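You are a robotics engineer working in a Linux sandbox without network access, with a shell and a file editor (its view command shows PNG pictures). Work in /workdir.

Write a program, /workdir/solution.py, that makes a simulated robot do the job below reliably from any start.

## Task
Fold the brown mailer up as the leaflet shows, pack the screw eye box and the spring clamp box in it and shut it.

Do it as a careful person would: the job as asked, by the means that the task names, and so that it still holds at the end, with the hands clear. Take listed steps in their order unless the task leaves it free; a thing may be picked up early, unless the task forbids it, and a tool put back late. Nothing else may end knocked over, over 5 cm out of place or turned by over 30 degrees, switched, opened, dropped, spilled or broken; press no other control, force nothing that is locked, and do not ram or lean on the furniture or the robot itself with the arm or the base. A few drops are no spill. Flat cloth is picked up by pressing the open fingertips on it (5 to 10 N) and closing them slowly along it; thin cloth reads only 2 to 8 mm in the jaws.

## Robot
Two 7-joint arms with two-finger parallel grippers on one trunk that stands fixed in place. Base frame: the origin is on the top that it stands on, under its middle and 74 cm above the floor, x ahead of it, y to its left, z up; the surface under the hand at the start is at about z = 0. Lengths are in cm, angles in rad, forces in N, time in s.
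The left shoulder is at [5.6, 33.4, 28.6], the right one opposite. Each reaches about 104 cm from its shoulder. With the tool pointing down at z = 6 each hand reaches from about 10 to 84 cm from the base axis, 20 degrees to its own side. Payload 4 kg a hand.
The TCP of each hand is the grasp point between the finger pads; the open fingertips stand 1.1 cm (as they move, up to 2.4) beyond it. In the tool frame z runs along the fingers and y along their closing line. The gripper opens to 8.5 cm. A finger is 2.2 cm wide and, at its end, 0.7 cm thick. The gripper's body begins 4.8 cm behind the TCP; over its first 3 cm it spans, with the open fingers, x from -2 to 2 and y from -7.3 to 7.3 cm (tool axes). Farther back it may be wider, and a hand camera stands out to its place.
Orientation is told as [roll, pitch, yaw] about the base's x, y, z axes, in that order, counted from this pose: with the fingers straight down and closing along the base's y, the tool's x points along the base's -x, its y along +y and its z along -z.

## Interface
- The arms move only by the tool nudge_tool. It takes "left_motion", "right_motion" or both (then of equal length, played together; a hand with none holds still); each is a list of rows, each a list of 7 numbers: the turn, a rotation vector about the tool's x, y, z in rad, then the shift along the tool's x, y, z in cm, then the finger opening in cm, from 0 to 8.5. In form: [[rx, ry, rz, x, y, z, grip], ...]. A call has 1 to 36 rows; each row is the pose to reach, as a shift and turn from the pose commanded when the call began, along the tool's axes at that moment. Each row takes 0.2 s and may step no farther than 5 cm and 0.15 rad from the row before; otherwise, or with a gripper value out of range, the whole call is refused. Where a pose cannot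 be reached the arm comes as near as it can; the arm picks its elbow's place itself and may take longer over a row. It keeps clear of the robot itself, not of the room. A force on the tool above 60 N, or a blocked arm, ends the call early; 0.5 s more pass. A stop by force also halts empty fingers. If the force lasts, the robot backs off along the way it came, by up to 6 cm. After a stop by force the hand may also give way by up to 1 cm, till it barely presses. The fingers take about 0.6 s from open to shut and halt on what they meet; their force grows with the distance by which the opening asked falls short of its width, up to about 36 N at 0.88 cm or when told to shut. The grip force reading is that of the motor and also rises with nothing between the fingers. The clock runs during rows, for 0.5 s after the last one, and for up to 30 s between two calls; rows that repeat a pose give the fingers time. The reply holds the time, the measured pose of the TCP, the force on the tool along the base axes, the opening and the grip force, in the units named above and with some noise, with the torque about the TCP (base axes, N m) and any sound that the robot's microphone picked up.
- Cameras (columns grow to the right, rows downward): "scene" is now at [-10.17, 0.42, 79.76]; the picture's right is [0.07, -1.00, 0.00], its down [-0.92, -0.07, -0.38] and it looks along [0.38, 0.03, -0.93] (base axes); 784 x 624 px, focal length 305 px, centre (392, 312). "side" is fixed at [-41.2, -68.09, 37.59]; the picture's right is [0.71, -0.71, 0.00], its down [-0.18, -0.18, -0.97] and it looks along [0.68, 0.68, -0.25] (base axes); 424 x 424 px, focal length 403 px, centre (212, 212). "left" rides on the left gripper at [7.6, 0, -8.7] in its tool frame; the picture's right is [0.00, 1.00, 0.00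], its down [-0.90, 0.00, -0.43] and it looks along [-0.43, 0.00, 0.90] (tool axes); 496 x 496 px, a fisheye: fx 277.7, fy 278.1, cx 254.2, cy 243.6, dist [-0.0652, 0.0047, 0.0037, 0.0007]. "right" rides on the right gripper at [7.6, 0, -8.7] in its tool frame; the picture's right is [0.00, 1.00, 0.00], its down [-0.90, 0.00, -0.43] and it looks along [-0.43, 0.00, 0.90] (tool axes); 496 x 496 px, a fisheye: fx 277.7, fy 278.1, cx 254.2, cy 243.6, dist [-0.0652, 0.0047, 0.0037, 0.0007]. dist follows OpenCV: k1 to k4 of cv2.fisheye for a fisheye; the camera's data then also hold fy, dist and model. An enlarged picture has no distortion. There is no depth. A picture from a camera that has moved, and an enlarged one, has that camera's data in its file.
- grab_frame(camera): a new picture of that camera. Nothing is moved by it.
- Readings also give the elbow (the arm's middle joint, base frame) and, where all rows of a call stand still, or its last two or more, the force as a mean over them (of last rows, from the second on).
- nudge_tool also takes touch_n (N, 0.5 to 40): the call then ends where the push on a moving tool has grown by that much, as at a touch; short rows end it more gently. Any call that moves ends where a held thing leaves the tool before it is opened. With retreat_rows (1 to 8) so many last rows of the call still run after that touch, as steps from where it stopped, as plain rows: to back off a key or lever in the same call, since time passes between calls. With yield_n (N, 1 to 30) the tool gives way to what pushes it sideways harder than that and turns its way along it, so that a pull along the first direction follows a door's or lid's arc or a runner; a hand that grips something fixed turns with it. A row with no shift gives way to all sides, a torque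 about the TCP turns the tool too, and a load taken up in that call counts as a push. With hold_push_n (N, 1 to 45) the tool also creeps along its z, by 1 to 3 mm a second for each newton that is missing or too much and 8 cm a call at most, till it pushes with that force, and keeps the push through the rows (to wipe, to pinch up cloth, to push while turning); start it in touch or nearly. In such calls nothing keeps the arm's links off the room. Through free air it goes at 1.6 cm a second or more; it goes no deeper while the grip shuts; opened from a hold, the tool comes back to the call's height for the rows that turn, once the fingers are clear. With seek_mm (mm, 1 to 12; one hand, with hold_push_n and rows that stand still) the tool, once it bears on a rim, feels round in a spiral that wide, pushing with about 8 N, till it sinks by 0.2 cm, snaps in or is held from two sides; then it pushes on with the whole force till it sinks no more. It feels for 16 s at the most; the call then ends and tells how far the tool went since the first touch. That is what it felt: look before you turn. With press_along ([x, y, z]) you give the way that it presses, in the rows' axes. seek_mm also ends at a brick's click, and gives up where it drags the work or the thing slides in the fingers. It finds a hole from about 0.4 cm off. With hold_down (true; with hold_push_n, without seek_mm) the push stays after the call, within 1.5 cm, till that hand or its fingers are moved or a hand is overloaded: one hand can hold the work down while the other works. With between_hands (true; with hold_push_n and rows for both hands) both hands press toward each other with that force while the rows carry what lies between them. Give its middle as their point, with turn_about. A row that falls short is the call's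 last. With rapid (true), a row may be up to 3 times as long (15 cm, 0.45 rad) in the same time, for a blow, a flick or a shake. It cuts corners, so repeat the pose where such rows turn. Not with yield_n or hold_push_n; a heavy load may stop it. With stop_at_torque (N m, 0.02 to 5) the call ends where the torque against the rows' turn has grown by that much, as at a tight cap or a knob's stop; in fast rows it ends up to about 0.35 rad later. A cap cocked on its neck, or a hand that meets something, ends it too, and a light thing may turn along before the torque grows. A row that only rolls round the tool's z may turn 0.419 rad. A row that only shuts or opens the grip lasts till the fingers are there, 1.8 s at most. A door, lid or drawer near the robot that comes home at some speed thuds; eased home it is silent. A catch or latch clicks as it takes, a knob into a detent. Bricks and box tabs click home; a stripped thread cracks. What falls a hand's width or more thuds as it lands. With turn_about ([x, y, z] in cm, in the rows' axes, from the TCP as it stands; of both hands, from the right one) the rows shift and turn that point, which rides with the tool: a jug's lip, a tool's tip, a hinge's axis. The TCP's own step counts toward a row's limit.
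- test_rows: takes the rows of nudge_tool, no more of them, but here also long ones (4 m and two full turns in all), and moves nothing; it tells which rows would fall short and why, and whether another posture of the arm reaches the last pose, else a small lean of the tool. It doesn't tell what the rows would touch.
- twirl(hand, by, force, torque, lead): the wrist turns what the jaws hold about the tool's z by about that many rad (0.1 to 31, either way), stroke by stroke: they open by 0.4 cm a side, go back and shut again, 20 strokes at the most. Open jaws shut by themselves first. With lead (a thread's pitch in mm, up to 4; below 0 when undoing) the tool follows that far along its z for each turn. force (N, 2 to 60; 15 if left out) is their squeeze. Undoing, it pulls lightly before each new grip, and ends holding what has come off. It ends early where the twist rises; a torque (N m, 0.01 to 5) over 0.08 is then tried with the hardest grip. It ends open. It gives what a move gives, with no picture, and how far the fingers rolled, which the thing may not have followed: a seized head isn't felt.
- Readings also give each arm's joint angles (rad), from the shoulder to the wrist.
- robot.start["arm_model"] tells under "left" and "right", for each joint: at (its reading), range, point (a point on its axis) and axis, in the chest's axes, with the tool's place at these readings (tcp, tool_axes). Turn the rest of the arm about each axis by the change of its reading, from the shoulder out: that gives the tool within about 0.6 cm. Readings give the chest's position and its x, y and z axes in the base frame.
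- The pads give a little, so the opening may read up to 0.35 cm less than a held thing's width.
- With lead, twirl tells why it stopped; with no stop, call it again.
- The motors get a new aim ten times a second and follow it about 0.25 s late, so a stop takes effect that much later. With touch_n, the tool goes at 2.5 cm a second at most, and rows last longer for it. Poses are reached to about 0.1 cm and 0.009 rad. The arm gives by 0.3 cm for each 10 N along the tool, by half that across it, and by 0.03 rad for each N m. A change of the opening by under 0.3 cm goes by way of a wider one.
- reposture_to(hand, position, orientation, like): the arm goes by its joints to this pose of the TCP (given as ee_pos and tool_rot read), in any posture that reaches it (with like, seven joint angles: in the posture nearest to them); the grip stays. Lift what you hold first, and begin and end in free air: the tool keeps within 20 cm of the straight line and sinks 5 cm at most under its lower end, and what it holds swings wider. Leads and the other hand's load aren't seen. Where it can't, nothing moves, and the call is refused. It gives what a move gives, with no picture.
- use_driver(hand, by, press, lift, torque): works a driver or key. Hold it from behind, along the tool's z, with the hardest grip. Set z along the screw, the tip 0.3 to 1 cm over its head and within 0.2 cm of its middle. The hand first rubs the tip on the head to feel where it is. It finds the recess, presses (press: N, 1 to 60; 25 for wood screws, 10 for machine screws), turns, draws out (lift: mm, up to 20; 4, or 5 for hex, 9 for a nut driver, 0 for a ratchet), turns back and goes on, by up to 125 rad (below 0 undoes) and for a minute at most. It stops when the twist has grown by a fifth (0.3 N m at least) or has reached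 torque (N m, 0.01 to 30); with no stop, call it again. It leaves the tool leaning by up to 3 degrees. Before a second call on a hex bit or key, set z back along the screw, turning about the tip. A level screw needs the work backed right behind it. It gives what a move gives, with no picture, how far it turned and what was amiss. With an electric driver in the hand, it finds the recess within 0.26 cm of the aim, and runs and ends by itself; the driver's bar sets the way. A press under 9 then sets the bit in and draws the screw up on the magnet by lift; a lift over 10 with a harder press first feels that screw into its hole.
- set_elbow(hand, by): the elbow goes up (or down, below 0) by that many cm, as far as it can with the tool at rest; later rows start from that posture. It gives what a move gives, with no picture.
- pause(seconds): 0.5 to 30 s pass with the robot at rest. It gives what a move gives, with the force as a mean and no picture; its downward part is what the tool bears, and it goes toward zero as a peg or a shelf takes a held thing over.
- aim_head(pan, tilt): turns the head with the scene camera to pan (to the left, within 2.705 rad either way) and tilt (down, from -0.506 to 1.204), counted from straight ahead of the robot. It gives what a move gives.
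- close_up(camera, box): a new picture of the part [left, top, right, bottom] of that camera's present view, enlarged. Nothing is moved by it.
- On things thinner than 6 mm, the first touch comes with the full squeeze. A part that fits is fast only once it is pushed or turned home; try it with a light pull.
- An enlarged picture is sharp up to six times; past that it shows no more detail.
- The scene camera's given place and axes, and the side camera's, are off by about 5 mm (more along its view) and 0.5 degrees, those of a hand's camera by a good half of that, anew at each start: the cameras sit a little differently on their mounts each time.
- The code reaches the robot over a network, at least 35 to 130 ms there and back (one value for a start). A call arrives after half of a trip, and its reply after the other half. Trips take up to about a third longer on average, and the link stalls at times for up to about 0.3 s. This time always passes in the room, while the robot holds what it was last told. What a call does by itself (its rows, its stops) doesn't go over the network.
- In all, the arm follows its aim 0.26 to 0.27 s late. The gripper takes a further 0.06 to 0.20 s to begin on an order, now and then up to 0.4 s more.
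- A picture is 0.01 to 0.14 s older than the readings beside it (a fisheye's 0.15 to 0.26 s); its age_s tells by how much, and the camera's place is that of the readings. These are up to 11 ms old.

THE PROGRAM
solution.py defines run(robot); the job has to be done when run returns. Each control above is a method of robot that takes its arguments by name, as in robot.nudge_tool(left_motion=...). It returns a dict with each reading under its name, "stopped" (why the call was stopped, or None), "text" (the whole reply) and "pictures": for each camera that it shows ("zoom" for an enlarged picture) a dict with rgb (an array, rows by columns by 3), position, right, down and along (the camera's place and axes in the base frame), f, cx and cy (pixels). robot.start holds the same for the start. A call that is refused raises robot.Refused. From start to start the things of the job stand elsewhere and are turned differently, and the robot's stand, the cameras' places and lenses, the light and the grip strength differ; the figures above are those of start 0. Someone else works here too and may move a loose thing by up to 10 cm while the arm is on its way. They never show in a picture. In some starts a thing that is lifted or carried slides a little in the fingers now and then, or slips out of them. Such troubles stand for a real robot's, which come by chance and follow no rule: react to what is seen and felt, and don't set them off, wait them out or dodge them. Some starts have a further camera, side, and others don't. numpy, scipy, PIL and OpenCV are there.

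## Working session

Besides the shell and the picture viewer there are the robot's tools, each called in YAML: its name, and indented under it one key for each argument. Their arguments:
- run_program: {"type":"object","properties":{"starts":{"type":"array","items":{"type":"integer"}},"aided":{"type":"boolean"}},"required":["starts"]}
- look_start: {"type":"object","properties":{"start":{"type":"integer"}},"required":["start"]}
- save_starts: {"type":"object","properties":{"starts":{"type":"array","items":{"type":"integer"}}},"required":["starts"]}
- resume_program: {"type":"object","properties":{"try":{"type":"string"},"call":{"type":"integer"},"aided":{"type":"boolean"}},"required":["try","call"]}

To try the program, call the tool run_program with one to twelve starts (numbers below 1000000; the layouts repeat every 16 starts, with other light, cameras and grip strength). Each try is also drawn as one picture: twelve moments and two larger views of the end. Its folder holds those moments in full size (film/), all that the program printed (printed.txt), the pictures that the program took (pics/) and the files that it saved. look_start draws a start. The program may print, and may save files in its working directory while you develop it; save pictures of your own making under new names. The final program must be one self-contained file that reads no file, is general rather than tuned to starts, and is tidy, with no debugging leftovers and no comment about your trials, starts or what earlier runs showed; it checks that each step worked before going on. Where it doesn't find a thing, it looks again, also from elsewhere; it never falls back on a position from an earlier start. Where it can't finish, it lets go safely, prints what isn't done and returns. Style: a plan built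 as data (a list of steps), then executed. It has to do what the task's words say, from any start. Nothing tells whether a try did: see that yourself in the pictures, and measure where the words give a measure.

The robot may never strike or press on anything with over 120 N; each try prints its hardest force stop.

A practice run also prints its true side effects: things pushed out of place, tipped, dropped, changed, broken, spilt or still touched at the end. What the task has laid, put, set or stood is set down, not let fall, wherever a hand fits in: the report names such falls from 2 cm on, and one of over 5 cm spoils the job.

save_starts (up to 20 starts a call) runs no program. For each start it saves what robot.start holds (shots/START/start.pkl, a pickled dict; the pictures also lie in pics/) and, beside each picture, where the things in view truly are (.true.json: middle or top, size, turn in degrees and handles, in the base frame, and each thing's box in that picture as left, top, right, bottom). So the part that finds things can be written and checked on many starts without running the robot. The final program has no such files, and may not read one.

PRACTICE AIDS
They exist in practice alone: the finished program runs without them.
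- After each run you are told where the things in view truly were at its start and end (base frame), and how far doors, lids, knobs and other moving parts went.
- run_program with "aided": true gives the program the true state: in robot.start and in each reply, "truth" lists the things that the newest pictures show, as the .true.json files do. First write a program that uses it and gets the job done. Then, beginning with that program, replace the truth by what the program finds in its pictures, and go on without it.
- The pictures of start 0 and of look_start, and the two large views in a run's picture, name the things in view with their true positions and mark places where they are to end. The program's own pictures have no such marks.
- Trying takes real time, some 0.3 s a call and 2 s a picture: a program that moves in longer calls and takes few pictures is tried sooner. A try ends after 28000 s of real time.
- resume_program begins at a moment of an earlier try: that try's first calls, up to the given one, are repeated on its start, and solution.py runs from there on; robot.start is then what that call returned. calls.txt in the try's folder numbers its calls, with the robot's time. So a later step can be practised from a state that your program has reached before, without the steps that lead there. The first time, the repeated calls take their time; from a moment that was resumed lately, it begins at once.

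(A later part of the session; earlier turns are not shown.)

```bash
cd /workdir && cat src/e_planner.py
```

```text
# ---------------------------------------------------------------- planning

def penalty(slack):
    """The cost of a margin, counted in cells of carrying."""
    return np.where(slack <= -2, np.inf, 40 * np.exp(-np.clip(slack, -2, 20)))


def key_stances(steps):
    """The stances of both hands wherever one of them has moved on noticeably."""
    now = {}
    for _, paths, _ in steps:
        for i in range(max(map(len, paths.values()), default=0)):
            moved = {hand: s for hand, path in paths.items() for s in path[i:i + 1] if hand not in now
                     or norm(s.tip - now[hand].tip) + 20 * abs(s.axes - now[hand].axes).max() > 4}
            if moved:
                now.update(moved)
                yield list(moved), dict(now)


def box_discs(pose):
    return to_world(pose, [(-2.3, 0, 0), (2.3, 0, 0)])


class Planner:
    """Chooses where the mailer lies for each stage, which hand does what, and how it gets there.

    A state is a cell of a grid of poses and a grasp: none, or the work hand and side of a held mailer.
    """
    GRASPS = [None] + list(itertools.product(HANDS, (1, -1)))
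    CELL = vec(2, 2, 10)
    TAKE, LEAVE, START_CARRY, START_DRAG, DRAG, CLEAR_AWAY = 14, 4, 3, 25, 4, 30
    BOX_RADIUS, AWKWARD_GRIP, LEANS = 4.2, 20, range(0, 50, 8)

    def __init__(self, room, poses, tasks, folds):
        self.room, self.poses, self.tasks, self.folds = room, dict(poses), tasks, folds
        self.loose = [task.choices[0]["name"] for task in tasks if task.stage is pack]
        start = poses[MAILER]
        self.low = vec(*np.minimum([4, -52], start[:2] - start[:2] % self.CELL[:2]), -180) + start % self.CELL
        high = vec(*np.maximum(52, start[:2] + 1), self.low[2] + 355)
        axes = [np.arange(*span) for span in zip(self.low, high, self.CELL)]
        self.size = tuple(map(len, axes))
        self.grid = pose_grid(*axes)
        self.solved, self.holding = {}, {}

    def cell(self, poses):
        index = np.rint((poses - self.low) / self.CELL).astype(int).T
        return np.ravel_multi_index(index, self.size, mode=("clip", "clip", "wrap"))

    def arm_cost(self, steps, poses, cost):
        """Adds the cost of the arms' margins in these steps, at each of the poses."""
        cost, keys, alive = cost.copy(), list(key_stances(steps)), cost < np.inf
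        cost[alive] += in_batches(lambda some: penalty(self.arm_slack(keys, some)).sum(0), poses[alive], 8000)
        return cost

    def arm_slack(self, keys, poses):
        """The least margins of the left arm, of the right arm and between them."""
        slack, twists = np.full((3, len(poses)), 20.0), np.zeros((2, len(poses)))
        alive = np.arange(len(poses))
        for moved, stances in keys:
            if not len(alive):
                break
            postures = {hand: Posture(hand, placed(s, poses[alive])) for hand, s in stances.items()}
            margins = {}
            for hand in moved:
                row, posture = HANDS.index(hand), postures[hand]
                wound_through = abs(posture.last_joint - twists[row, alive]) > 180
                margins[row] = posture.room_slack(self.room) - 99 * wound_through
                twists[row, alive] = posture.last_joint
            if len(postures) == 2:
                a, b = postures.values()
                margins[2] = ball_gap(a.limbs, a.limb_radii, b.limbs, b.limb_radii) * 1.5 - 1.5
            for row, margin in margins.items():
                slack[row, alive] = np.minimum(slack[row, alive], margin)
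            alive = alive[slack[:, alive].min(0) > -2]
        return slack

    def card_cost(self, points, supports, cost):
        """Adds the cost of the card's margins: to the room, to the table's edge and to the loose boxes."""
        def crowding(poses):
            world = to_world(poses, points)
            low = world[:, points[:, 2] < 2.5]
            total = penalty(self.room.gap(world, card=True).min(1)) - np.minimum(self.room.inset(low).min(1), 0)
            for name in self.loose:
                gap = np.min([norm(low - disc).min(1) for disc in box_discs(self.poses[name])], 0)
                total += (gap < self.BOX_RADIUS + 0.5) * self.CLEAR_AWAY / 3
            return total

        cost = cost + penalty(self.room.inset(to_world(self.grid, supports)).min(1))
        cost[cost < np.inf] += in_batches(crowding, self.grid[cost < np.inf])
        return cost

    def hold_costs(self, high):
        """For each grasp, the arm's cost of holding the wall and of taking or leaving it."""
        if high not in self.holding:
            on_table = np.where(self.room.inset(self.grid * [1, 1, 0]) > 3, 0, np.inf)
            self.holding[high] = [np.array([self.arm_cost(cast(steps, *grasp), self.grid, on_table)
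                                            for grasp in self.GRASPS[1:]])
                                  for steps in ([step("take", hold=wall_grip(high))], take_wall(high, 70))]
        return self.holding[high]

    def clutter(self, name):
        """What stands up from the table round a box: the card and the other box."""
        card = to_world(self.poses[MAILER], Shape(MAILER, self.folds).cloud)
        boxes = [to_world(self.poses[other], Shape(other, {}).cloud) for other in self.loose if other != name]
        return cKDTree(np.vstack([card[card[:, 2] > 1], *boxes]))

    def cheapest(self, name, options):
        """Of ways to handle a loose box, each a cost and steps: the least cost, margins included, and its index."""
        pose, clutter, costs = self.poses[name], self.clutter(name), []
        for cost, steps in options:
            balls = [Posture(hand, s).balls() for hand, s in self.world_stances(steps, pose)]
            gap = min((clutter.query(middles)[0] - radii).min() for middles, radii in balls)
            costs.append(self.arm_cost(steps, pose[None], vec(cost + penalty(1 + 4 * gap)))[0])
        return min(costs), np.argmin(costs)

    def best_grip(self, name, hand, leans):
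        """The cost of the cheapest grip on a loose box where it lies, and that grip."""
        ways = list(itertools.product(leans, (0, 180)))
        cost, best = self.cheapest(name, [(lean / 10, cast(pick_box(name, box_grip(name, lean, end), 9), hand))
                                          for lean, end in ways])
        return cost, box_grip(name, *ways[best])

    def draw_out(self, name):
        """Steps that slide a box out of a place where it cannot be gripped."""
        options = []
        for way in range(0, 360, 30):
            end = to_world(self.poses[name], [(7 * cos(way), 7 * sin(way), 1)])[0]
            free = min(self.room.gap(end), self.room.inset(end), self.clutter(name).query(end)[0], 14)
            options += [(norm(end - vec(25, 0, 0)) - 8 * free, cast(slide_box(name, way, camera, lean), hand))
                        for camera, lean, hand in itertools.product(range(0, 360, 90), (0, 15, 30), HANDS)]
        cost, best = self.cheapest(name, options)
        if cost == np.inf:
            raise Trouble(f"the {name} is out of reach")
        return self.make_way(options[best][1], self.poses[name]) + options[best][1]

    def fetch_cost(self, hand, name, lean, **_):
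        direct = self.best_grip(name, hand, [lean])[0] + penalty(norm(self.grid[:, :2] - self.poses[name][:2]) - 20)
        return direct, self.best_grip(name, hand, self.LEANS)[0] + self.CLEAR_AWAY

    def solve(self, tasks, folds):
        """The cost to finish from every state, the ways to go on, and the costs of moving between states."""
        key = tuple(task.name for task in tasks)
        if not tasks:
            return np.zeros((len(self.GRASPS), len(self.grid))), None, None, None
        if key in self.solved:
            return self.solved[key]
        floor, high = level(PANELS["floor"].outline, 0), self.is_filled(tasks)
        held_level = {**folds, "floor": 0, "back": folds["back"] + 4} if folds.get("floor") else folds
        lying = self.card_cost(card_points(folds, held_level), floor, np.zeros(len(self.grid)))
        value, ways = np.full((len(self.GRASPS), len(self.grid)), np.inf), []
        for task in (task for task in tasks if task.rank == tasks[0].rank):
            for choice, hand in itertools.product(task.choices, HANDS):
                stage = task.stage(folds, **choice)
                steps = cast(stage.steps, hand, choice["side"])
                holding = cast([step("take", hold=wall_grip(high))], hand, choice["side"]) * stage.held_before
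                cost = self.arm_cost(holding + steps, self.grid, np.where(lying < np.inf, 0, np.inf))
                pressed = [path[0].tip for action, paths, _ in steps if action == "press" for path in paths.values()]
                cost = self.card_cost(stage.sweep, [*floor, *pressed], cost)
                if task.stage is pack:
                    cost += np.minimum(*self.fetch_cost(hand, **choice))
                grasp = self.GRASPS.index((hand, choice["side"]))
                before, after = grasp * stage.held_before, grasp * stage.held_after
                cost += self.solve([other for other in tasks if other is not task], stage.folds)[0][after]
                value[before] = np.minimum(value[before], cost)
                ways.append((cost, before, after, task, choice, hand, stage._replace(steps=steps)))
        hold, regrip = self.hold_costs(high)
        regrip = regrip + (0 if folds and folds.get("lid", 0) < 30 else np.inf)
        toll = lying / 4 + np.vstack([np.full(len(self.grid), np.inf if folds else self.DRAG), 1 + hold / 4])
        self.solved[key] = self.spread(value, toll, regrip), ways, toll, regrip
        return self.solved[key]

    @staticmethod
    def is_filled(tasks):
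        return sum(task.stage is pack for task in tasks) < len(BOXES)

    def spread(self, value, toll, regrip):
        cross = ndimage.generate_binary_structure(3, 1)[None]
        while True:
            beside = ndimage.minimum_filter(np.pad(value.reshape(-1, *self.size), [(0, 0)] * 3 + [(1, 1)], "wrap"),
                                            footprint=cross, mode="nearest")[..., 1:-1]
            better = np.minimum(value, beside.reshape(value.shape) + toll)
            better[0] = np.minimum(better[0], (better[1:] + regrip).min(0) + self.TAKE)
            better[1:] = np.minimum(better[1:], better[0] + regrip + self.LEAVE)
            if (better == value).all():
                return value
            value = better

    def straighten(self, path, toll):
        """Drops the corners of a path of poses where the straight line is no tighter."""
        line = np.linspace(path[0], path[-1], len(path))
        if len(path) < 4 or toll[self.cell(line)].sum() < 1.15 * toll[self.cell(np.array(path))].sum():
            return [path[-1]]
        corner = 1 + np.argmax(norm((path - line) / self.CELL)[1:-1])
        return self.straighten(path[:corner + 1], toll) + self.straighten(path[corner:], toll)

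    def plan(self):
        """The steps that finish the job, or else those that must come before it can be planned."""
        for name in self.loose:
            if min(self.best_grip(name, hand, self.LEANS)[0] for hand in HANDS) > self.AWKWARD_GRIP:
                return self.draw_out(name)
        tasks, folds, pose, held = self.tasks, self.folds, self.poses[MAILER], 0
        steps, path, swept, clearing = [], [pose], [], []
        if self.solve(tasks, folds)[0][held, self.cell(pose)] == np.inf:
            raise Trouble("the arms cannot work on the mailer where it lies")
        while tasks:
            value, ways, toll, regrip = self.solve(tasks, folds)
            cell, high = self.cell(pose), self.is_filled(tasks)
            saved = 1e-6 if len(path) > 1 else self.START_CARRY if folds else self.START_DRAG
            moves = [(way[0][cell] - saved, "work", way) for way in ways if way[1] == held]
            moves += [(value[held, self.cell(pose + shift)] + toll[held, cell], "shift", shift)
                      for shift in (*np.diag(self.CELL), *np.diag(-self.CELL))]
            moves += [(value[0, cell] + regrip[held - 1, cell] + self.LEAVE, "regrip", 0)] if held else [
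                (value[i + 1, cell] + cost + self.TAKE, "regrip", i + 1) for i, cost in enumerate(regrip[:, cell])]
            _, kind, detail = min(moves, key=lambda move: move[0])
            swept.append(to_world(pose, card_points(folds)))
            if kind == "shift":
                pose = pose + detail
                path.append(pose)
                continue
            if len(path) > 1:
                steps += self.transport(path, toll[held], self.GRASPS[held], high)
                path = [pose]
            if kind == "regrip":
                new = cast(leave_wall(high) if held else take_wall(high, folds["front"]), *self.GRASPS[held or detail])
                steps += new if held else self.make_way(new, pose) + new
                held = detail
            else:
                _, _, held, task, choice, hand, stage = detail
                new = stage.steps
                if task.stage is pack:
                    clearing += self.clear_away(hand, choice, cell, np.vstack(swept))
                    name = choice["name"]
                    pick = cast(pick_box(name, self.best_grip(name, hand, [choice["lean"]])[1], 4), hand)
                    steps += self.make_way(new, pose, self.world_stances(pick, self.poses[name])) + pick
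                steps += new + [step("finish", task=task, folds=stage.folds)]
                swept.append(to_world(pose, stage.sweep))
                tasks, folds = [other for other in tasks if other is not task], stage.folds
            swept += [Posture(hand, s).balls()[0] for hand, s in self.world_stances(new, pose)]
        return clearing + steps

    @staticmethod
    def world_stances(steps, pose):
        return [(hand, placed(stances[hand], pose)) for moved, stances in key_stances(steps) for hand in moved]

    def make_way(self, steps, pose, more=()):
        """Parks the hand that these steps leave idle."""
        busy = [*more, *self.world_stances(steps, pose)]
        return [step("park", hand=OTHER[busy[0][0]], clear_of=[s for _, s in busy])]

    def transport(self, path, toll, grasp, high):
        corners = self.straighten(path, toll)
        if grasp is None:
            return [step("drag", goal=corner) for corner in corners]
        grips = [placed(mirrored(wall_grip(high), grasp[1]), pose) for pose in path]
        return [step("park", hand=grasp[0], clear_of=grips), step("carry", corners=[path[0], *corners])]

    def clear_away(self, hand, choice, cell, swept):
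        """Steps that first set a box aside, if it lies in the mailer's way or cannot be packed from where it is."""
        name, swept = choice["name"], cKDTree(swept[swept[:, 2] < 4] * [1, 1, 0])
        direct, indirect = self.fetch_cost(hand, **choice)
        if direct[cell] <= indirect and swept.query(box_discs(self.poses[name]))[0].min() > self.BOX_RADIUS:
            return []
        grip, width = self.best_grip(name, hand, self.LEANS)[1], BOXES[name][1]
        pick, spots = cast(pick_box(name, grip, 4), hand), self.grid * [1, 1, 0]
        cost = penalty(self.room.inset(spots) - 5) + penalty(self.room.gap(spots) / 3 - 2)
        cost += penalty(swept.query(spots)[0] - 6) + penalty(norm(spots - spots[cell]) - 20)
        cost += norm(spots[:, :2] - self.poses[name][:2]) / 6 + abs(wrap(self.grid[:, 2] - self.poses[name][2])) / 60
        for other in set(self.loose) - {name}:
            cost += penalty(norm(spots[:, :2] - self.poses[other][:2]) - 13)
        cost = self.arm_cost(pick, self.grid, cost)
        later_picks = [cast(pick_box(name, box_grip(name, choice["lean"], end), 9), hand) for end in (0, 180)]
        cost = np.min([self.arm_cost(steps, self.grid, cost) for steps in later_picks], 0)
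        if cost.min() == np.inf:
            raise Trouble(f"there is no free place for the {name}")
        spot = self.grid[cost.argmin()]
        down = placed(grip, spot)
        put = cast([step("reach", work=above(down, 4), frame=None),
                    step("set_down", work=[above(down, 4), opened(down, width + 2)], frame=None),
                    step("move", work=above(opened(down, width + 2), 6), frame=None)], hand)
        way = self.make_way(put, vec(0, 0, 0), self.world_stances(pick, self.poses[name]))
        self.poses[name] = spot
        return way + pick + put
```

```bash
cd /workdir && cat src/g_job.py
```

```text
# ---------------------------------------------------------------- carrying out

# What a hand holds, the grip in that thing's frame, and the pose at which the hand has it.
Hold = namedtuple("Hold", "name grip pose")


class Worker:
    """Keeps track of the things and carries out steps; each action of a step is a method."""
    ATTEMPTS, REPEATS = 16, 5

    def __init__(self, robot):
        self.robot, self.arms, self.gauge = robot, Arms(robot), Gauge()
        self.tasks, self.folds, self.poses = list(JOB), {}, {None: np.zeros(3)}
        self.room = self.card = None
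        self.holds, self.bearing = {}, {}

    def work(self):
        self.survey()
        setbacks = []
        for attempt in range(self.ATTEMPTS):
            try:
                if attempt:
                    self.stand_clear()
                    self.take_stock()
                for action, paths, options in Planner(self.room, self.poses, self.tasks, self.folds).plan():
                    getattr(self, action)(paths, **options)
            except (Trouble, self.robot.Refused) as trouble:
                setbacks.append((len(self.tasks), str(trouble)))
                if setbacks.count(setbacks[-1]) > self.REPEATS:
                    raise
                print(f"A setback: {trouble}.")
                self.room.snags += [Posture(hand, s) for hand, s in getattr(trouble, "snags", {}).items()]
            if not self.tasks:
                return

    # -- looking

    def pictures(self, cameras=CAMERAS):
        return [Picture(camera, self.robot.grab_frame(camera=camera)["pictures"][camera]) for camera in cameras]

    def survey(self):
        pictures = [Picture(camera, self.robot.start["pictures"][camera]) for camera in CAMERAS]
        arms = [ball for hand in HANDS for ball in zip(*self.arms.balls(hand))]
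        self.room = self.arms.room = Room(pictures[0], arms)
        self.locate(MAILER, self.all_views(pictures))
        self.room.map_out([to_world(self.poses[MAILER], outline) for outline in self.card.outlines])
        for name in BOXES:
            self.locate(name, self.all_views(pictures))

    def take_stock(self):
        pictures = self.pictures()
        self.locate(MAILER, self.all_views(pictures))
        for task in [task for task in self.tasks if task.stage is pack]:
            self.locate(task.choices[0]["name"], self.all_views(pictures))
            if self.is_inside(task.choices[0]["name"]):
                self.tasks.remove(task)

    def is_inside(self, name):
        walled = all(("inner", side) in self.folds for side in (1, -1))
        return walled and (abs(to_local(self.poses[MAILER], self.poses[name] * [1, 1, 0])) < [7.5, 4, 1]).all()

    def holder(self, name):
        return next((hand for hand, hold in self.holds.items() if hold.name == name), None)

    def sight(self, shape, pictures):
        """The pose and shape of a thing in these pictures: where it was, or near that, or anywhere."""
        gauge, last, found = self.gauge, self.poses.get(shape.name), None
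        if last is not None:
            found = gauge.fit(pictures, shape, last)
            if found and norm((found[0] - last) * [1, 1, 0.2]) > 1:
                found = gauge.fit(pictures, shape, found[0])
            if not found:
                near = gauge.search(pictures, shape, last, 11, 60)
                found = gauge.fit(pictures, shape, near)
                for guess in (last, near) if shape.folds else ():
                    found = found or gauge.fit(pictures, gauge.swing(pictures, shape, guess, CREASES), guess)
        return found or gauge.find(pictures, shape, self.room, 900 if shape.name == MAILER else 40)

    def expected(self, folds):
        return Shape(MAILER, {**folds, "front": 90, "floor": 0} if self.holder(MAILER) else folds)

    def locate(self, name, views, folds=None, unsure=()):
        """Tries one set of pictures after another. The unsure creases may be far from the angles that folds gives."""
        shape = self.expected(folds or self.folds) if name == MAILER else Shape(name, {})
        for pictures in views:
            likely = self.gauge.swing(pictures, shape, self.poses[name], unsure) if unsure else shape
            found = self.sight(likely, pictures)
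            if found:
                self.poses[name] = found[0]
                self.card = found[1] if name == MAILER else self.card
                return
        raise Trouble(f"the {name} is not to be seen")

    def all_views(self, first):
        yield first
        yield self.pictures()
        for bearing, hand in itertools.product((0, 50, -50, 90, -90), HANDS):
            view = from_polar(hand, vec(bearing, 36, 25, 0, 0, 0), 8.5)
            if hand not in self.holds and self.room.field is not None and Posture(hand, view).room_slack(self.room) > 2:
                if self.travel(hand, view):
                    yield self.pictures()
        for pan in (0.8, -0.8, 0.0):
            self.robot.aim_head(pan=pan, tilt=1.15)
            yield self.pictures()

    def look(self, _, frame=MAILER):
        before = self.poses[frame]
        self.locate(frame, (self.pictures() for _ in range(2)))
        change = self.poses[frame] - before
        if norm(change[:2]) > 2.5 or abs(wrap(change[2])) > 10:
            raise Trouble(f"the {frame} has moved")

    # -- moving through free air

    def in_world(self, paths, frame):
        """A hand that holds the mailer keeps to the pose at which it took hold."""
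        poses = {hand: self.holds[hand].pose if hand == self.holder(frame) else self.poses[frame] for hand in paths}
        return {hand: [placed(s, poses[hand]) for s in path] for hand, path in paths.items()}

    def route(self, hand, goal):
        card = cKDTree(to_world(self.poses[MAILER], self.card.cloud))
        return self.arms.route(hand, goal, card, hand in self.holds)

    def travel(self, hand, goal, least_margin=-1):
        margin, corners = self.route(hand, goal)
        if margin < least_margin:
            return False
        try:
            self.arms.follow(hand, corners, goal.grip, 4.5 if hand in self.holds else 7)
        except self.robot.Refused:
            return False
        return True

    def reach(self, paths, frame=MAILER):
        """The hand with the clearer way goes first; a hand that is in the way is parked."""
        goals = {hand: path[0] for hand, path in self.in_world(paths, frame).items()}
        waiting = sorted(goals, key=lambda hand: -self.route(hand, goals[hand])[0]) if len(goals) > 1 else list(goals)
        for _ in range(5):
            hand = waiting[0]
            if self.travel(hand, goals[hand]):
                waiting.remove(hand)
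            elif OTHER[hand] not in self.holds:
                self.park(None, OTHER[hand], [goals[hand]])
                waiting = sorted(goals, key=lambda other: other != hand)
            if not waiting:
                return self.check_holds()
        raise Trouble("an arm's way is blocked", {hand: goals[hand]})

    def park(self, _, hand, clear_of):
        """Takes a hand up and out of the way of the other one's next stances."""
        now = self.arms.polar(hand)
        spots = np.array([(bearing, distance, 25, np.clip(now[3], -twist, twist), 0, 0) for twist in (140, 0)
                          for bearing in (now[0], *range(-100, 101, 10)) for distance in (now[1], 22, 28, 36, 46)])
        parked = Posture(hand, from_polar(hand, spots, 4))
        gap = np.min([ball_gap(*parked.balls(), *Posture(OTHER[hand], s).balls())
                      for s in (*clear_of, self.arms.aim[OTHER[hand]])], 0)
        effort = abs(spots - now)[:, :4] @ [0.05, 0.1, 0, 0.02]
        cost = penalty(parked.room_slack(self.room) / 1.5) + penalty(gap / 3) + effort
        for least_margin, spot in itertools.product((-1, -3), spots[np.argsort(cost)[:12:3]]):
            if self.travel(hand, from_polar(hand, spot, self.arms.aim[hand].grip), least_margin):
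                return
        raise Trouble("an arm's way is blocked")

    # -- handling

    def move(self, paths, frame=MAILER, pace=4.0, bearing=False):
        """With bearing, the hands keep leaning as they did in the last press."""
        self.arms.play({hand: [shifted(s, self.bearing[hand]) if bearing else s for s in path]
                        for hand, path in self.in_world(paths, frame).items()}, pace)

    def press(self, paths, push, frame=MAILER, bearing=False, yielding=True):
        goals = {hand: path[0] for hand, path in self.in_world(paths, frame).items()}
        self.arms.press({hand: shifted(s, self.bearing[hand]) if bearing else s for hand, s in goals.items()},
                        rz(self.poses[frame][2]) @ push, yielding)
        self.bearing.update({hand: self.arms.aim[hand].tip - s.tip for hand, s in goals.items()})

    def go_astride(self, paths, frame):
        """Lowers the open fingers round a box, and stops if they meet anything."""
        (hand, (goal,)), = self.in_world(paths, frame).items()
        if self.arms.lower(hand, goal, 3, 0, 9) and self.arms.aim[hand].tip[2] > goal.tip[2] + 0.5:
            raise Trouble(f"the fingers did not get round the {frame}")

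    def find_edge(self, paths, push):
        """Presses sideways on an edge of the mailer, and takes the mailer to be where that is felt."""
        self.press(paths, push, bearing=True)
        way = rz(self.poses[MAILER][2]) @ unit(vec(*push[:2], 0))
        for hand, (expected,) in self.in_world(paths, MAILER).items():
            beyond = way * dot(self.arms.measured(hand, expected.grip).tip - expected.tip, way)
            self.poses[MAILER], self.bearing[hand] = self.poses[MAILER] + beyond, self.bearing[hand] - beyond

    def meet_flap(self, paths, edge, shares):
        """The stances are meant for the flap's edge at this place; each makes up for its share of the difference."""
        off = flap_edge(self.card.folds) - edge
        paths = {hand: [shifted(s, off * share) for s, share in zip(path, shares)] for hand, path in paths.items()}
        self.move(paths, pace=0.6)

    def wait(self, _, seconds):
        self.arms.wait(seconds)

    def feel(self, paths, what):
        least, most = BOXES[what][1] + vec(-0.5, 0.5) if what in BOXES else (0.12, 0.7)
        if not all(least < self.arms.width(hand) < most for hand in paths):
            raise Trouble(f"the {what} is not between the fingers")

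    def feel_down(self, paths, what):
        if any(self.arms.measured(hand, s.grip).tip[2] > s.tip[2] for hand, (s,) in paths.items()):
            raise Trouble(f"the {what} does not go all the way down")

    def listen(self, _, sound):
        if sound not in self.arms.heard:
            raise Trouble(f"there was no {sound}")

    def check_holds(self):
        for hand, hold in list(self.holds.items()):
            del self.holds[hand]
            self.feel([hand], hold.name)
            self.holds[hand] = hold

    def take(self, paths, frame=MAILER):
        self.holds = {hand: Hold(frame, path[0], self.poses[frame]) for hand, path in paths.items()}
        self.check_holds()

    def leave(self, _):
        self.holds = {}

    def set_down(self, paths, frame=MAILER):
        """Sees how a box sits in the fingers, and makes up for that in putting it down."""
        (hand, (*over, down)), = self.in_world(paths, frame).items()
        name, grip, _ = self.holds[hand]
        now = self.arms.measured(hand, self.arms.width(hand))
        pose, shape, pictures = pose_of(grip, now), Shape(name, {}, now.tip[2] - grip.tip[2]), self.pictures([hand])
        found = self.gauge.fit(pictures, shape, self.gauge.search(pictures, shape, pose, 4, 10))
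        slid = (found[0] - pose) * [1, 1, 0] if found else np.zeros(3)
        self.check_holds()
        if norm(slid) > 1.6:
            raise Trouble(f"the {name} has slid in the fingers")
        self.arms.play({hand: [shifted(s, -slid) for s in over]}, pace=1.2)
        self.arms.put_down(hand, shifted(down, -slid))
        self.poses[name], self.holds = pose_of(grip, down), {}

    def see_packed(self, _, name):
        found = self.sight(Shape(name, {}, CARD), self.pictures())
        self.poses[name] = found[0] if found else self.poses[name]
        if not self.is_inside(name):
            raise Trouble(f"the {name} is not in the mailer")

    def see_folded(self, _, folds, crease, least):
        self.locate(MAILER, self.all_views(self.pictures()), folds, [crease])
        if self.card.folds[crease] < least:
            raise Trouble(f"the {crease} crease did not take")

    def expect(self, _, folds):
        """Notes how the card would spring back if the stage broke off from here on."""
        self.folds = folds

    def finish(self, _, task, folds):
        self.tasks.remove(task)
        self.folds, self.card, self.arms.heard = folds, self.expected(folds), ""

    def carry(self, _, corners):
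        hand = self.holder(MAILER)
        hold, path = self.holds[hand], []
        grip = Stance(to_local(self.poses[MAILER], self.arms.aim[hand].tip), hold.grip.axes, 0)
        pose = self.poses[MAILER] * [1, 1, 0] + [0, 0, corners[0][2] + wrap(hold.pose[2] - corners[0][2])]
        for corner in corners[1:]:
            path += [placed(above(grip, hold.grip.tip[2] + 0.2), between)
                     for between in np.linspace(pose, corner, 2 + int(abs(corner[2] - pose[2]) / 7.5))[1:]]
            pose = corner
        path.append(above(path[-1], hold.grip.tip[2]))
        self.arms.play({hand: path}, pace=3)
        self.poses[MAILER] = pose
        self.holds[hand] = hold._replace(pose=pose + (path[-1].tip - placed(hold.grip, pose).tip) * [1, 1, 0])
        self.check_holds()

    def drag(self, _, goal):
        """Slides the flat blank under the fingertips of both hands; it follows them by about half."""
        for _ in range(20):
            pose = self.poses[MAILER]
            lack = vec(*(goal - pose)[:2], wrap(goal[2] - pose[2]))
            size = max(norm(lack[:2]) / 6, abs(lack[2]) / 20)
            if size < 0.17:
                return
            strokes = [pose + np.linspace(0, 2, 7)[:, None] * lack * min(1, most / size) for most in (1, 0.5, 0.25)]
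            ways = [(cost + 15 * i, touches, stroke) for i, stroke in enumerate(strokes)
                    for cost, touches in self.drag_touches(stroke)]
            if not ways:
                raise Trouble("the blank is out of reach of one hand")
            _, touches, stroke = min(ways, key=lambda way: way[0])
            self.reach({hand: [above(s, 4)] for hand, s in touches.items()})
            self.press({hand: [s] for hand, s in touches.items()}, (0, 0, -6))
            self.arms.play({hand: [shifted(placed(s, p), self.bearing[hand]) for p in stroke]
                            + [placed(above(s, 4), stroke[-1])] for hand, s in touches.items()}, pace=2)
            self.poses[MAILER] = stroke[3]
            self.locate(MAILER, self.all_views(self.pictures()))
        raise Trouble("the blank does not slide")

    def drag_touches(self, stroke):
        """The cost of the best two stances, if any, that stay on the card and within reach all through the stroke."""
        def on_card(u, v, _):
            return (abs(u) < 17.6 and abs(v) < 2.6) or (abs(u) < 9.6 and -7.6 < v < 18.1) or (abs(u) < 5 and 0 < v < 23)

        spots = [spot for spot in pose_grid(np.arange(-17.5, 18, 3.5), np.arange(-6, 23, 4), [CARD]) if on_card(*spot)
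                 and on_card(*to_local(stroke[3], to_world(stroke[-1], spot[None])[0]))]
        options = [stance(spot + abs(sin(lean)) * UP, rz(camera) @ tool(0, lean), 4)
                   for spot in spots for camera in range(0, 360, 45) for lean in (0, 12, -12)]
        tips, axes = (np.array([s[part] for s in options]) for part in (0, 1))
        moving = Stance(to_world(stroke[::3], tips), rz(stroke[::3, None, 2]) @ axes, 4)
        costs, balls = [], []
        for hand in HANDS:
            posture = Posture(hand, moving)
            slack = np.minimum(posture.room_slack(self.room), 2 * self.room.inset(moving.tip) - 8).min(0)
            slack -= 9 * (np.ptp(posture.last_joint, axis=0) > 180)
            costs.append(penalty(slack) + abs(posture.last_joint[0] - self.arms.polar(hand)[3]) / 100 + tips[:, 2])
            balls.append(posture.balls())
        (left, radii), (right, _) = balls
        wrists = norm(left[:, :, None, -7] - right[:, None, :, -7]).min(0)
        total = costs[0][:, None] + costs[1] + penalty(norm(tips[:, None] - tips) / 4 - 3) + penalty(wrists - 15)
        pairs = np.argsort(total, None)[:4000]
        for i, j in zip(*np.unravel_index(pairs[total.flat[pairs] < 200], total.shape)):
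            if ball_gap(left[:, i], radii, right[:, j], radii).min() > 2:
                return [(total[i, j], {"left": options[i], "right": options[j]})]
        return []

    def stand_clear(self):
        """Puts back or lets go of what the hands hold and takes them up."""
        for hand in HANDS:
            self.arms.raise_elbow(hand)
            now, hold = self.arms.measured(hand, np.clip(self.arms.width(hand), 0, 8.5)), self.holds.get(hand)
            free = opened(now, min(now.grip + 2, 8.5) if now.grip > 0.12 else 0)
            if hold:
                home = placed(hold.grip, hold.pose)
                free = opened(home, free.grip)
                if hold.name == MAILER:
                    self.arms.play({hand: [home]}, pace=1.5)
                else:
                    self.reach({hand: [above(home, 4)]}, None)
                    self.arms.put_down(hand, free)
                del self.holds[hand]
            if free.tip[2] < 22:
                with contextlib.suppress(Trouble):
                    self.arms.play({hand: [free] * 3 + [shifted(free, 2 * UP, draw=5)]}, pace=2)
        for hand in HANDS if self.card else ():
            self.park(None, hand, [])


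def run(robot):
    worker = Worker(robot)
    for part in (worker.work, worker.stand_clear):
        try:
            part()
        except Exception as trouble:
            print(f"Stopped, as {trouble}.")
    undone = "; ".join(task.name for task in worker.tasks)
    print(f"Not done: {undone}." if undone else "The mailer is packed and shut.")
```

```bash
cd /workdir && cat src/a_base.py src/c_arm.py; cat dry.py
```

```text
"""Fold a roll-end mailer with two hands, pack two small boxes in it and shut it.

Lengths are in cm and angles in degrees. The mailer's frame has its origin under the middle of
its floor, u along the front wall, v toward the lid and z up. A pose is (x, y, yaw).
"""
import contextlib
import itertools
import re
from collections import namedtuple

import cv2
import numpy as np
from scipy import ndimage
from scipy.spatial import cKDTree
from scipy.spatial.transform import Rotation


class Trouble(Exception):
    """A step did not have its effect. Snags are the stances, by hand, that an arm did not get to."""

    def __init__(self, message, snags=None):
        super().__init__(message)
        self.snags = snags or {}


# ---------------------------------------------------------------- geometry

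def vec(*values):
    return np.array(values, float)


def sin(a):
    return np.sin(np.radians(a))


def cos(a):
    return np.cos(np.radians(a))


def wrap(a):
    return (a + 180) % 360 - 180


def norm(v):
    return np.linalg.norm(v, axis=-1)


def unit(v):
    return v / np.maximum(norm(v), 1e-9)[..., None]


def dot(a, b):
    return (a * b).sum(-1)


def heading(v):
    return np.degrees(np.arctan2(v[..., 1], v[..., 0]))


def turn(rotvec):
    return Rotation.from_rotvec(rotvec, degrees=True).as_matrix()


def rx(a):
    return turn([a, 0, 0])


def ry(a):
    return turn([0, a, 0])


def rz(a):
    c, s, zero = cos(a), sin(a), np.zeros(np.shape(a))
    return np.stack([c, -s, zero, s, c, zero, zero, zero, zero + 1], -1).reshape(*np.shape(a), 3, 3)


def to_world(pose, points):
    """Points (n, 3) of a thing at one pose (3,) or at many (m, 3)."""
    pose, points = np.asarray(pose, float), np.asarray(points, float)
    moved = points @ np.swapaxes(rz(pose[..., 2]), -1, -2)
    origin = pose * [1, 1, 0]
    return moved + (origin[:, None] if pose.ndim > 1 else origin)


def to_local(pose, points):
    return (points - pose * [1, 1, 0]) @ rz(pose[2])


def along_outline(corners, pitch, trim=0.0):
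    """Points on a closed outline, and the direction of the outline at each."""
    points, directions = [], []
    for a, b in zip(corners, np.roll(corners, -1, 0)):
        length = norm(b - a)
        if length > 2 * trim:
            for s in np.linspace(trim, length - trim, int((length - 2 * trim) / pitch) + 2):
                points.append(a + unit(b - a) * s)
                directions.append(unit(b - a))
    return np.array(points), np.array(directions)


UP = vec(0, 0, 1)

# ---------------------------------------------------------------- the things

CARD = 0.3
Panel = namedtuple("Panel", "parent hinge axis outline")


def rectangle(u0, u1, v0, v1):
    return [(u0, v0), (u1, v0), (u1, v1), (u0, v1)]


def blank_panels():
    """Each panel turns on a crease of the same name. The floor tips up while the lid outweighs it."""
    panels = {
        "floor": Panel("table", (0, 5.4), (-1, 0), rectangle(-9.3, 9.3, -5.4, 5.4)),
        "front": Panel("floor", (0, -5.4), (-1, 0), rectangle(-9, 9, -10.8, -5.4)),
        "back": Panel("floor", (0, 5.4), (1, 0), rectangle(-9, 9, 5.4, 10.9)),
        "lid": Panel("back", (0, 10.9), (1, 0), rectangle(-8.2, 8.2, 10.9, 21.3)),
        "flap": Panel("lid", (0, 21.3), (1, 0), [(-7.7, 21.3), (7.7, 21.3), (7.7, 24.3), (7.1, 25.4),
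                                                 (6, 26), (-6, 26), (-7.1, 25.4), (-7.7, 24.3)]),
    }
    ear = np.array([(9, 5.7), (13.85, 5.7), (13.85, 9.1), (11.4, 10.5), (9, 10.6)])
    wing = [(8.2, 11.1), (9.5, 11.4), (10.5, 12.2), (12.7, 15.5), (12.7, 18.9), (8.2, 20.5)]
    inner = [(15.5, -5.1), (20.6, -4.8), (20.6, -3.8), (20.9, -3.8), (20.9, -1.85), (20.6, -1.85)]
    inner += [(u, -v) for u, v in inner[::-1]]
    for s in (1, -1):
        for name, parent, u, outline in (
                ("front ear", "front", 9, ear * [1, -1]), ("back ear", "back", 9, ear), ("wing", "lid", 8.2, wing),
                ("outer", "floor", 9.3, rectangle(9.3, 14.8, -5.5, 5.5)),
                ("top", ("outer", s), 14.8, rectangle(14.8, 15.5, -5.3, 5.3)), ("inner", ("top", s), 15.5, inner)):
            panels[name, s] = Panel(parent, (s * u, 0), (0, -s), np.array(outline) * [s, 1])
    return panels


PANELS = blank_panels()
CREASES = list(PANELS)
MAILER = "mailer"
BOXES = {"screw eye box": (9.2, 4.6, 2.0), "spring clamp box": (7.6, 4.2, 1.8)}


def panel_frames(folds):
    """The turn and the shift of each panel, with the creases at these angles."""
    frames = {"table": (np.eye(3), np.zeros(3))}
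    for name, own in zip(CREASES, turn([vec(*PANELS[name].axis, 0) * folds.get(name, 0) for name in CREASES])):
        rotation, shift = frames[PANELS[name].parent]
        hinge = vec(*PANELS[name].hinge, CARD / 2)
        frames[name] = rotation @ own, shift + rotation @ (hinge - own @ hinge)
    return frames


def level(outline, z):
    return np.c_[outline, np.full(len(outline), z)]


def face(panel, corners):
    """A panel's name, a coarse outline, and fine outline points with their neighbours ahead and within."""
    points, directions = along_outline(corners, 0.7, 0.5)
    inward = corners.mean(0) - points
    inward = unit(inward - directions * dot(inward, directions)[:, None])
    return panel, along_outline(corners, 1.5)[0], np.array([points, points + directions, points + inward])


def box_faces(length, width, height):
    low, high = (level(rectangle(-length / 2, length / 2, -width / 2, width / 2), z) for z in (0, height))
    sides = [np.array([low[i - 1], low[i], high[i], high[i - 1]]) for i in range(4)]
    return [face("table", corners) for corners in (high, *sides)]


FACES = {MAILER: [face(name, level(panel.outline, z)) for name, panel in PANELS.items() for z in (0, CARD)],
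         **{name: box_faces(*size) for name, size in BOXES.items()}}


class Shape:
    """The outlines of a thing in its own frame."""

    def __init__(self, name, folds, lift=0.0):
        self.name, self.folds, self.lift = name, folds, lift
        frames = panel_frames(folds)
        parts = [[points @ frames[panel][0].T + frames[panel][1] + lift * UP for points in both]
                 for panel, *both in FACES[name]]
        self.outlines = [outline for outline, _ in parts]
        self.cloud = np.vstack(self.outlines)
        self.edge, ahead, within = np.concatenate([fine for _, fine in parts], 1)
        self.tangent, self.inward = ahead - self.edge, within - self.edge

    def bent(self, folds):
        return Shape(self.name, {**self.folds, **folds}, self.lift)

# ---------------------------------------------------------------- the arms

HANDS = ("left", "right")
OTHER = {"left": "right", "right": "left"}
SHOULDER = {"left": vec(6, 33, 28.6), "right": vec(6, -33, 28.6)}
UPPER_ARM, FOREARM, WRIST_TO_TCP = 42.1, 31.4, 31.0

# A hand's stance: the point between its fingertips, its tool axes and its opening.
Stance = namedtuple("Stance", "tip axes grip")


def finger_reach(grip):
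    """How far the fingertips stand beyond the TCP."""
    return np.sqrt(5.75 ** 2 - (grip / 2 - 0.57) ** 2) - 3.32


def tool(camera, out=0, back=0):
    """Fingers down, the camera toward this heading, the wrist leaning toward +u and +v."""
    return rx(-back) @ ry(out) @ rz(camera) @ np.diag([1.0, -1, -1])


def stance(tip, axes, grip=0):
    return Stance(np.array(tip, float), axes, float(grip))


def shifted(s, by=(0, 0, 0), draw=0, grip=None):
    return Stance(s.tip + by - draw * s.axes[:, 2], s.axes, s.grip if grip is None else grip)


def swung(s, rotation, about):
    return Stance(about + rotation @ (s.tip - about), rotation @ s.axes, s.grip)


def mirrored(s, side=-1):
    return Stance(s.tip * [side, 1, 1], s.axes * np.outer([side, 1, 1], [1, side, 1]), s.grip)


def placed(s, pose):
    """A stance in a thing's frame, seen from the robot, for one pose of the thing or for many."""
    return Stance(to_world(pose, s.tip[None])[..., 0, :], rz(pose[..., 2]) @ s.axes, s.grip)


def pose_of(grip, s):
    """The pose of a thing that a hand in this stance holds by this grip."""
    rotation = s.axes @ grip.axes.T
    return vec(*(s.tip - rotation @ grip.tip)[:2], heading(rotation[:, 0]))


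def hand_balls(grip):
    """Balls round a hand: x, y in the tool's axes, height above the fingertips, radius."""
    finger = [(0, grip / 2 + 0.4, 1.2, 1.2), (0, grip / 2 + 0.6, 3.6, 1.4), (0, grip / 3 + 2.4, 6.4, 1.9),
              (0, grip / 7 + 4.6, 9.3, 1.8), (5, 2, 17.5, 2.9)]
    body = [(0, 0, 11, 3.6), (0, 0, 15, 4.1), (0, 0, 20, 4.8), (0, 0, 26.5, 5), (-3.7, 0, 12.5, 2.2), (8, 0, 12.2, 2.5)]
    return np.array(finger + [(x, -y, h, r) for x, y, h, r in finger] + body)


class Posture:
    """An arm with its elbow up, for one stance of its hand or for many."""

    def __init__(self, hand, s, elbow=None):
        self.hand, self.stance, shoulder = hand, s, SHOULDER[hand]
        along = s.axes[..., 2]
        self.wrist = s.tip - along * (WRIST_TO_TCP + finger_reach(s.grip))
        span, line = norm(self.wrist - shoulder), unit(self.wrist - shoulder)
        across = unit(np.cross(UP, line))
        near = np.clip((span ** 2 + UPPER_ARM ** 2 - FOREARM ** 2) / (2 * span), 0, UPPER_ARM)[..., None]
        if elbow is None:
            elbow = shoulder + line * near + np.cross(line, across) * np.sqrt(UPPER_ARM ** 2 - near ** 2)
        forearm = unit(self.wrist - elbow)
        straight, aside, inward = dot(forearm, along), dot(across, along), dot(np.cross(across, forearm), along)
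        flat = across - (forearm + along) * (aside / np.maximum(1 + straight, 0.05))[..., None]
        twist = np.arctan2(dot(flat, s.axes[..., 0]), -dot(flat, s.axes[..., 1]))
        roll = np.arctan2(np.clip(aside, -0.06, 0.06) - aside, abs(inward) + 0.08) * np.tanh(8 * inward + 1)
        bend = np.degrees(np.arccos(np.clip(straight, -1, 1)))
        self.roll, self.bend = np.degrees(roll), bend * np.sign(8 * inward + 1)
        self.last_joint = wrap(np.degrees(twist - roll))
        self.slack = np.min([span - 24.6, 71.5 - span, (112 - bend) / 3, (168 - abs(self.last_joint)) / 7,
                             (150 - abs(heading(line))) / 7, norm((self.wrist - shoulder)[..., :2]) - 9], 0)
        self.elbow = elbow
        self.limbs = np.stack([s.tip - along * 19, s.tip - along * 26] + list(np.linspace(self.wrist, elbow, 5))
                              + list(np.linspace(elbow, shoulder, 5)[1:3]), -2)
        self.limb_radii = vec(4.6, 4.6, 5, 5.5, 5.8, 6.5, 7.8, 7.5, 7)

    def balls(self):
        hand = hand_balls(self.stance.grip)
        middles = self.stance.tip[..., None, :] + (hand[:, :3] * [1, 1, -1]) @ np.swapaxes(self.stance.axes, -1, -2)
        return np.concatenate([middles, self.limbs[..., 2:, :]], -2), np.r_[hand[:, 3], self.limb_radii[2:] + 0.4]

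    def room_slack(self, room):
        """The least margin, in about cm, to the ends of the joints, to the room and to where the arm has snagged."""
        middles, radii = self.balls()
        snags = [norm(self.wrist - snag.wrist) / 3 - 0.8 for snag in room.snags if snag.hand == self.hand]
        return np.min([self.slack, (room.gap(middles) - radii).min(-1) - 0.5, *snags], 0)


def ball_gap(a, a_radii, b, b_radii):
    return (norm(a[..., :, None, :] - b[..., None, :, :]) - a_radii[:, None] - b_radii).min((-1, -2))

exec(open('off.py').read()); import os,hashlib
exec(open('t5.py').read().split("exec(open('off.py').read())")[1].split("if __name__")[0])
class DryArms(Arms):
    rows=0
    def measured(s,h,g): return opened(s.aim[h],g) if hasattr(s,'aim') else Arms.measured(s,h,g)
    def send(s,rows,rapid=False,**k):
        last=s.aim
        for r in rows:
            for h in r: assert norm(tcp(r[h])-tcp(last[h]))<(15 if rapid else 5) and norm(turn_between(last[h],r[h]))<(25 if rapid else 8.5)
            last=r
        s.aim.update(rows[-1]); s.rows+=len(rows)+3; s.reply=dict(s.reply)
        for h in rows[0]:
            p=Posture(h,s.aim[h]); s.reply[h+'_elbow']=p.limbs[6]; s.reply[h+'_joint angles']=[0]*6+[np.radians(p.last_joint)*(1 if h=='right' else -1)]
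        return len(rows)
    def raise_elbow(s,h): pass
    def press(s,g,*f): s.play({h:[x] for h,x in g.items()})
    def repose(s,h,g):
        a=s.polar(h); s.aim[h]=g; s.send([{h:g}],1); s.rows+=abs(s.polar(h)-a).max()/4
    def lower(s,h,g,*a): s.play({h:[g]})
    def wait(s,t): s.rows+=5*t
    def route(s,h,g,*a):
        m,c=Arms.route(s,h,g,*a); s.note=(h,round(m,1),c[0].round(),c[-1].round()); 
        if m<-0.5:
            P=Posture(h,from_polar(h,np.linspace(c[:-1],c[1:],4,axis=1).reshape(-1,6),4)); b,r=P.balls()
            s.note+=('\n via',c[2].round(),*['\n '+str(np.minimum(x,9).round().astype(int)) for x in (P.slack,P.room_slack(s.room),ball_gap(b,r,*s.balls(OTHER[h]))+1,(a[0].query(b)[0]-r).min(-1))])
        if -1.5<m<-0.5: print('   tight',*s.note)
        return m,c
class Dry(Worker):
    def pictures(s,*a): return []
    def locate(s,n,p,shape=None): s.card=Shape(MAILER,s.folds)
    def finish(s,_,task,folds): s.tasks.remove(task); s.folds=folds; s.card=Shape(MAILER,folds)
    def feel(s,*a,**k): pass
    feel_down=listen=see_packed=see_folded=feel
    def set_down(s,paths,frame=MAILER): s.move(paths,frame); (h,p),=s.in_world(paths,frame).items(); s.poses[s.holds[h].name]=pose_of(s.holds[h].grip,p[-1]); s.holds={}
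    def press(s,paths,push,**k):
        Worker.press(s,paths,push,**k)
        if len(paths)==2: print('  drag',s.poses[MAILER].round(),[paths[h][0].tip for h in paths],[Posture(h,s.arms.aim[h]).room_slack(s.room).round(1) for h in paths])
class R: pass
os.makedirs('/tmp/plans',exist_ok=True); H=hashlib.md5(''.join(open(f).read() for f in sorted(glob.glob('src/[a-e]*.py'))).encode()).hexdigest()[:6]
for i in map(int,sys.argv[1:]):
    t,th,pics,room=load(i); p=th['brown mailer']; room.map_out([to_world(p,o) for o in mailer_shape({}).outlines])
    r=R(); r.start=t; w=Dry(r); w.arms=DryArms(r); w.room=w.arms.room=room; w.card=Shape(MAILER,{}); R.Refused=KeyError; w.poses.update({MAILER:p,**{n:th[n] for n in BOXES}}); f=f'/tmp/plans/{i}_{H}'
    try:
        if not os.path.exists(f):
            P=Planner(room,w.poses,JOB,{}); G=[round(P.best_grip(n,h,P.LEANS)[0],0) for n in BOXES for h in HANDS]; S=P.plan(); pickle.dump(S,open(f,'wb')); print(i,round(P.solve(JOB,{})[0][0,P.cell(p)]),*G,show(P,S,p) if os.environ.get('V') else '')
        for a,paths,o in pickle.load(open(f,'rb')): getattr(w,a)(paths,**o)
        w.stand_clear(); print(i,'ok',w.arms.rows//5,'s',flush=True)
    except Trouble as e: print(i,'TROUBLE',w.tasks[:1] and w.tasks[0].name,a,e,*w.arms.note,flush=True)
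```

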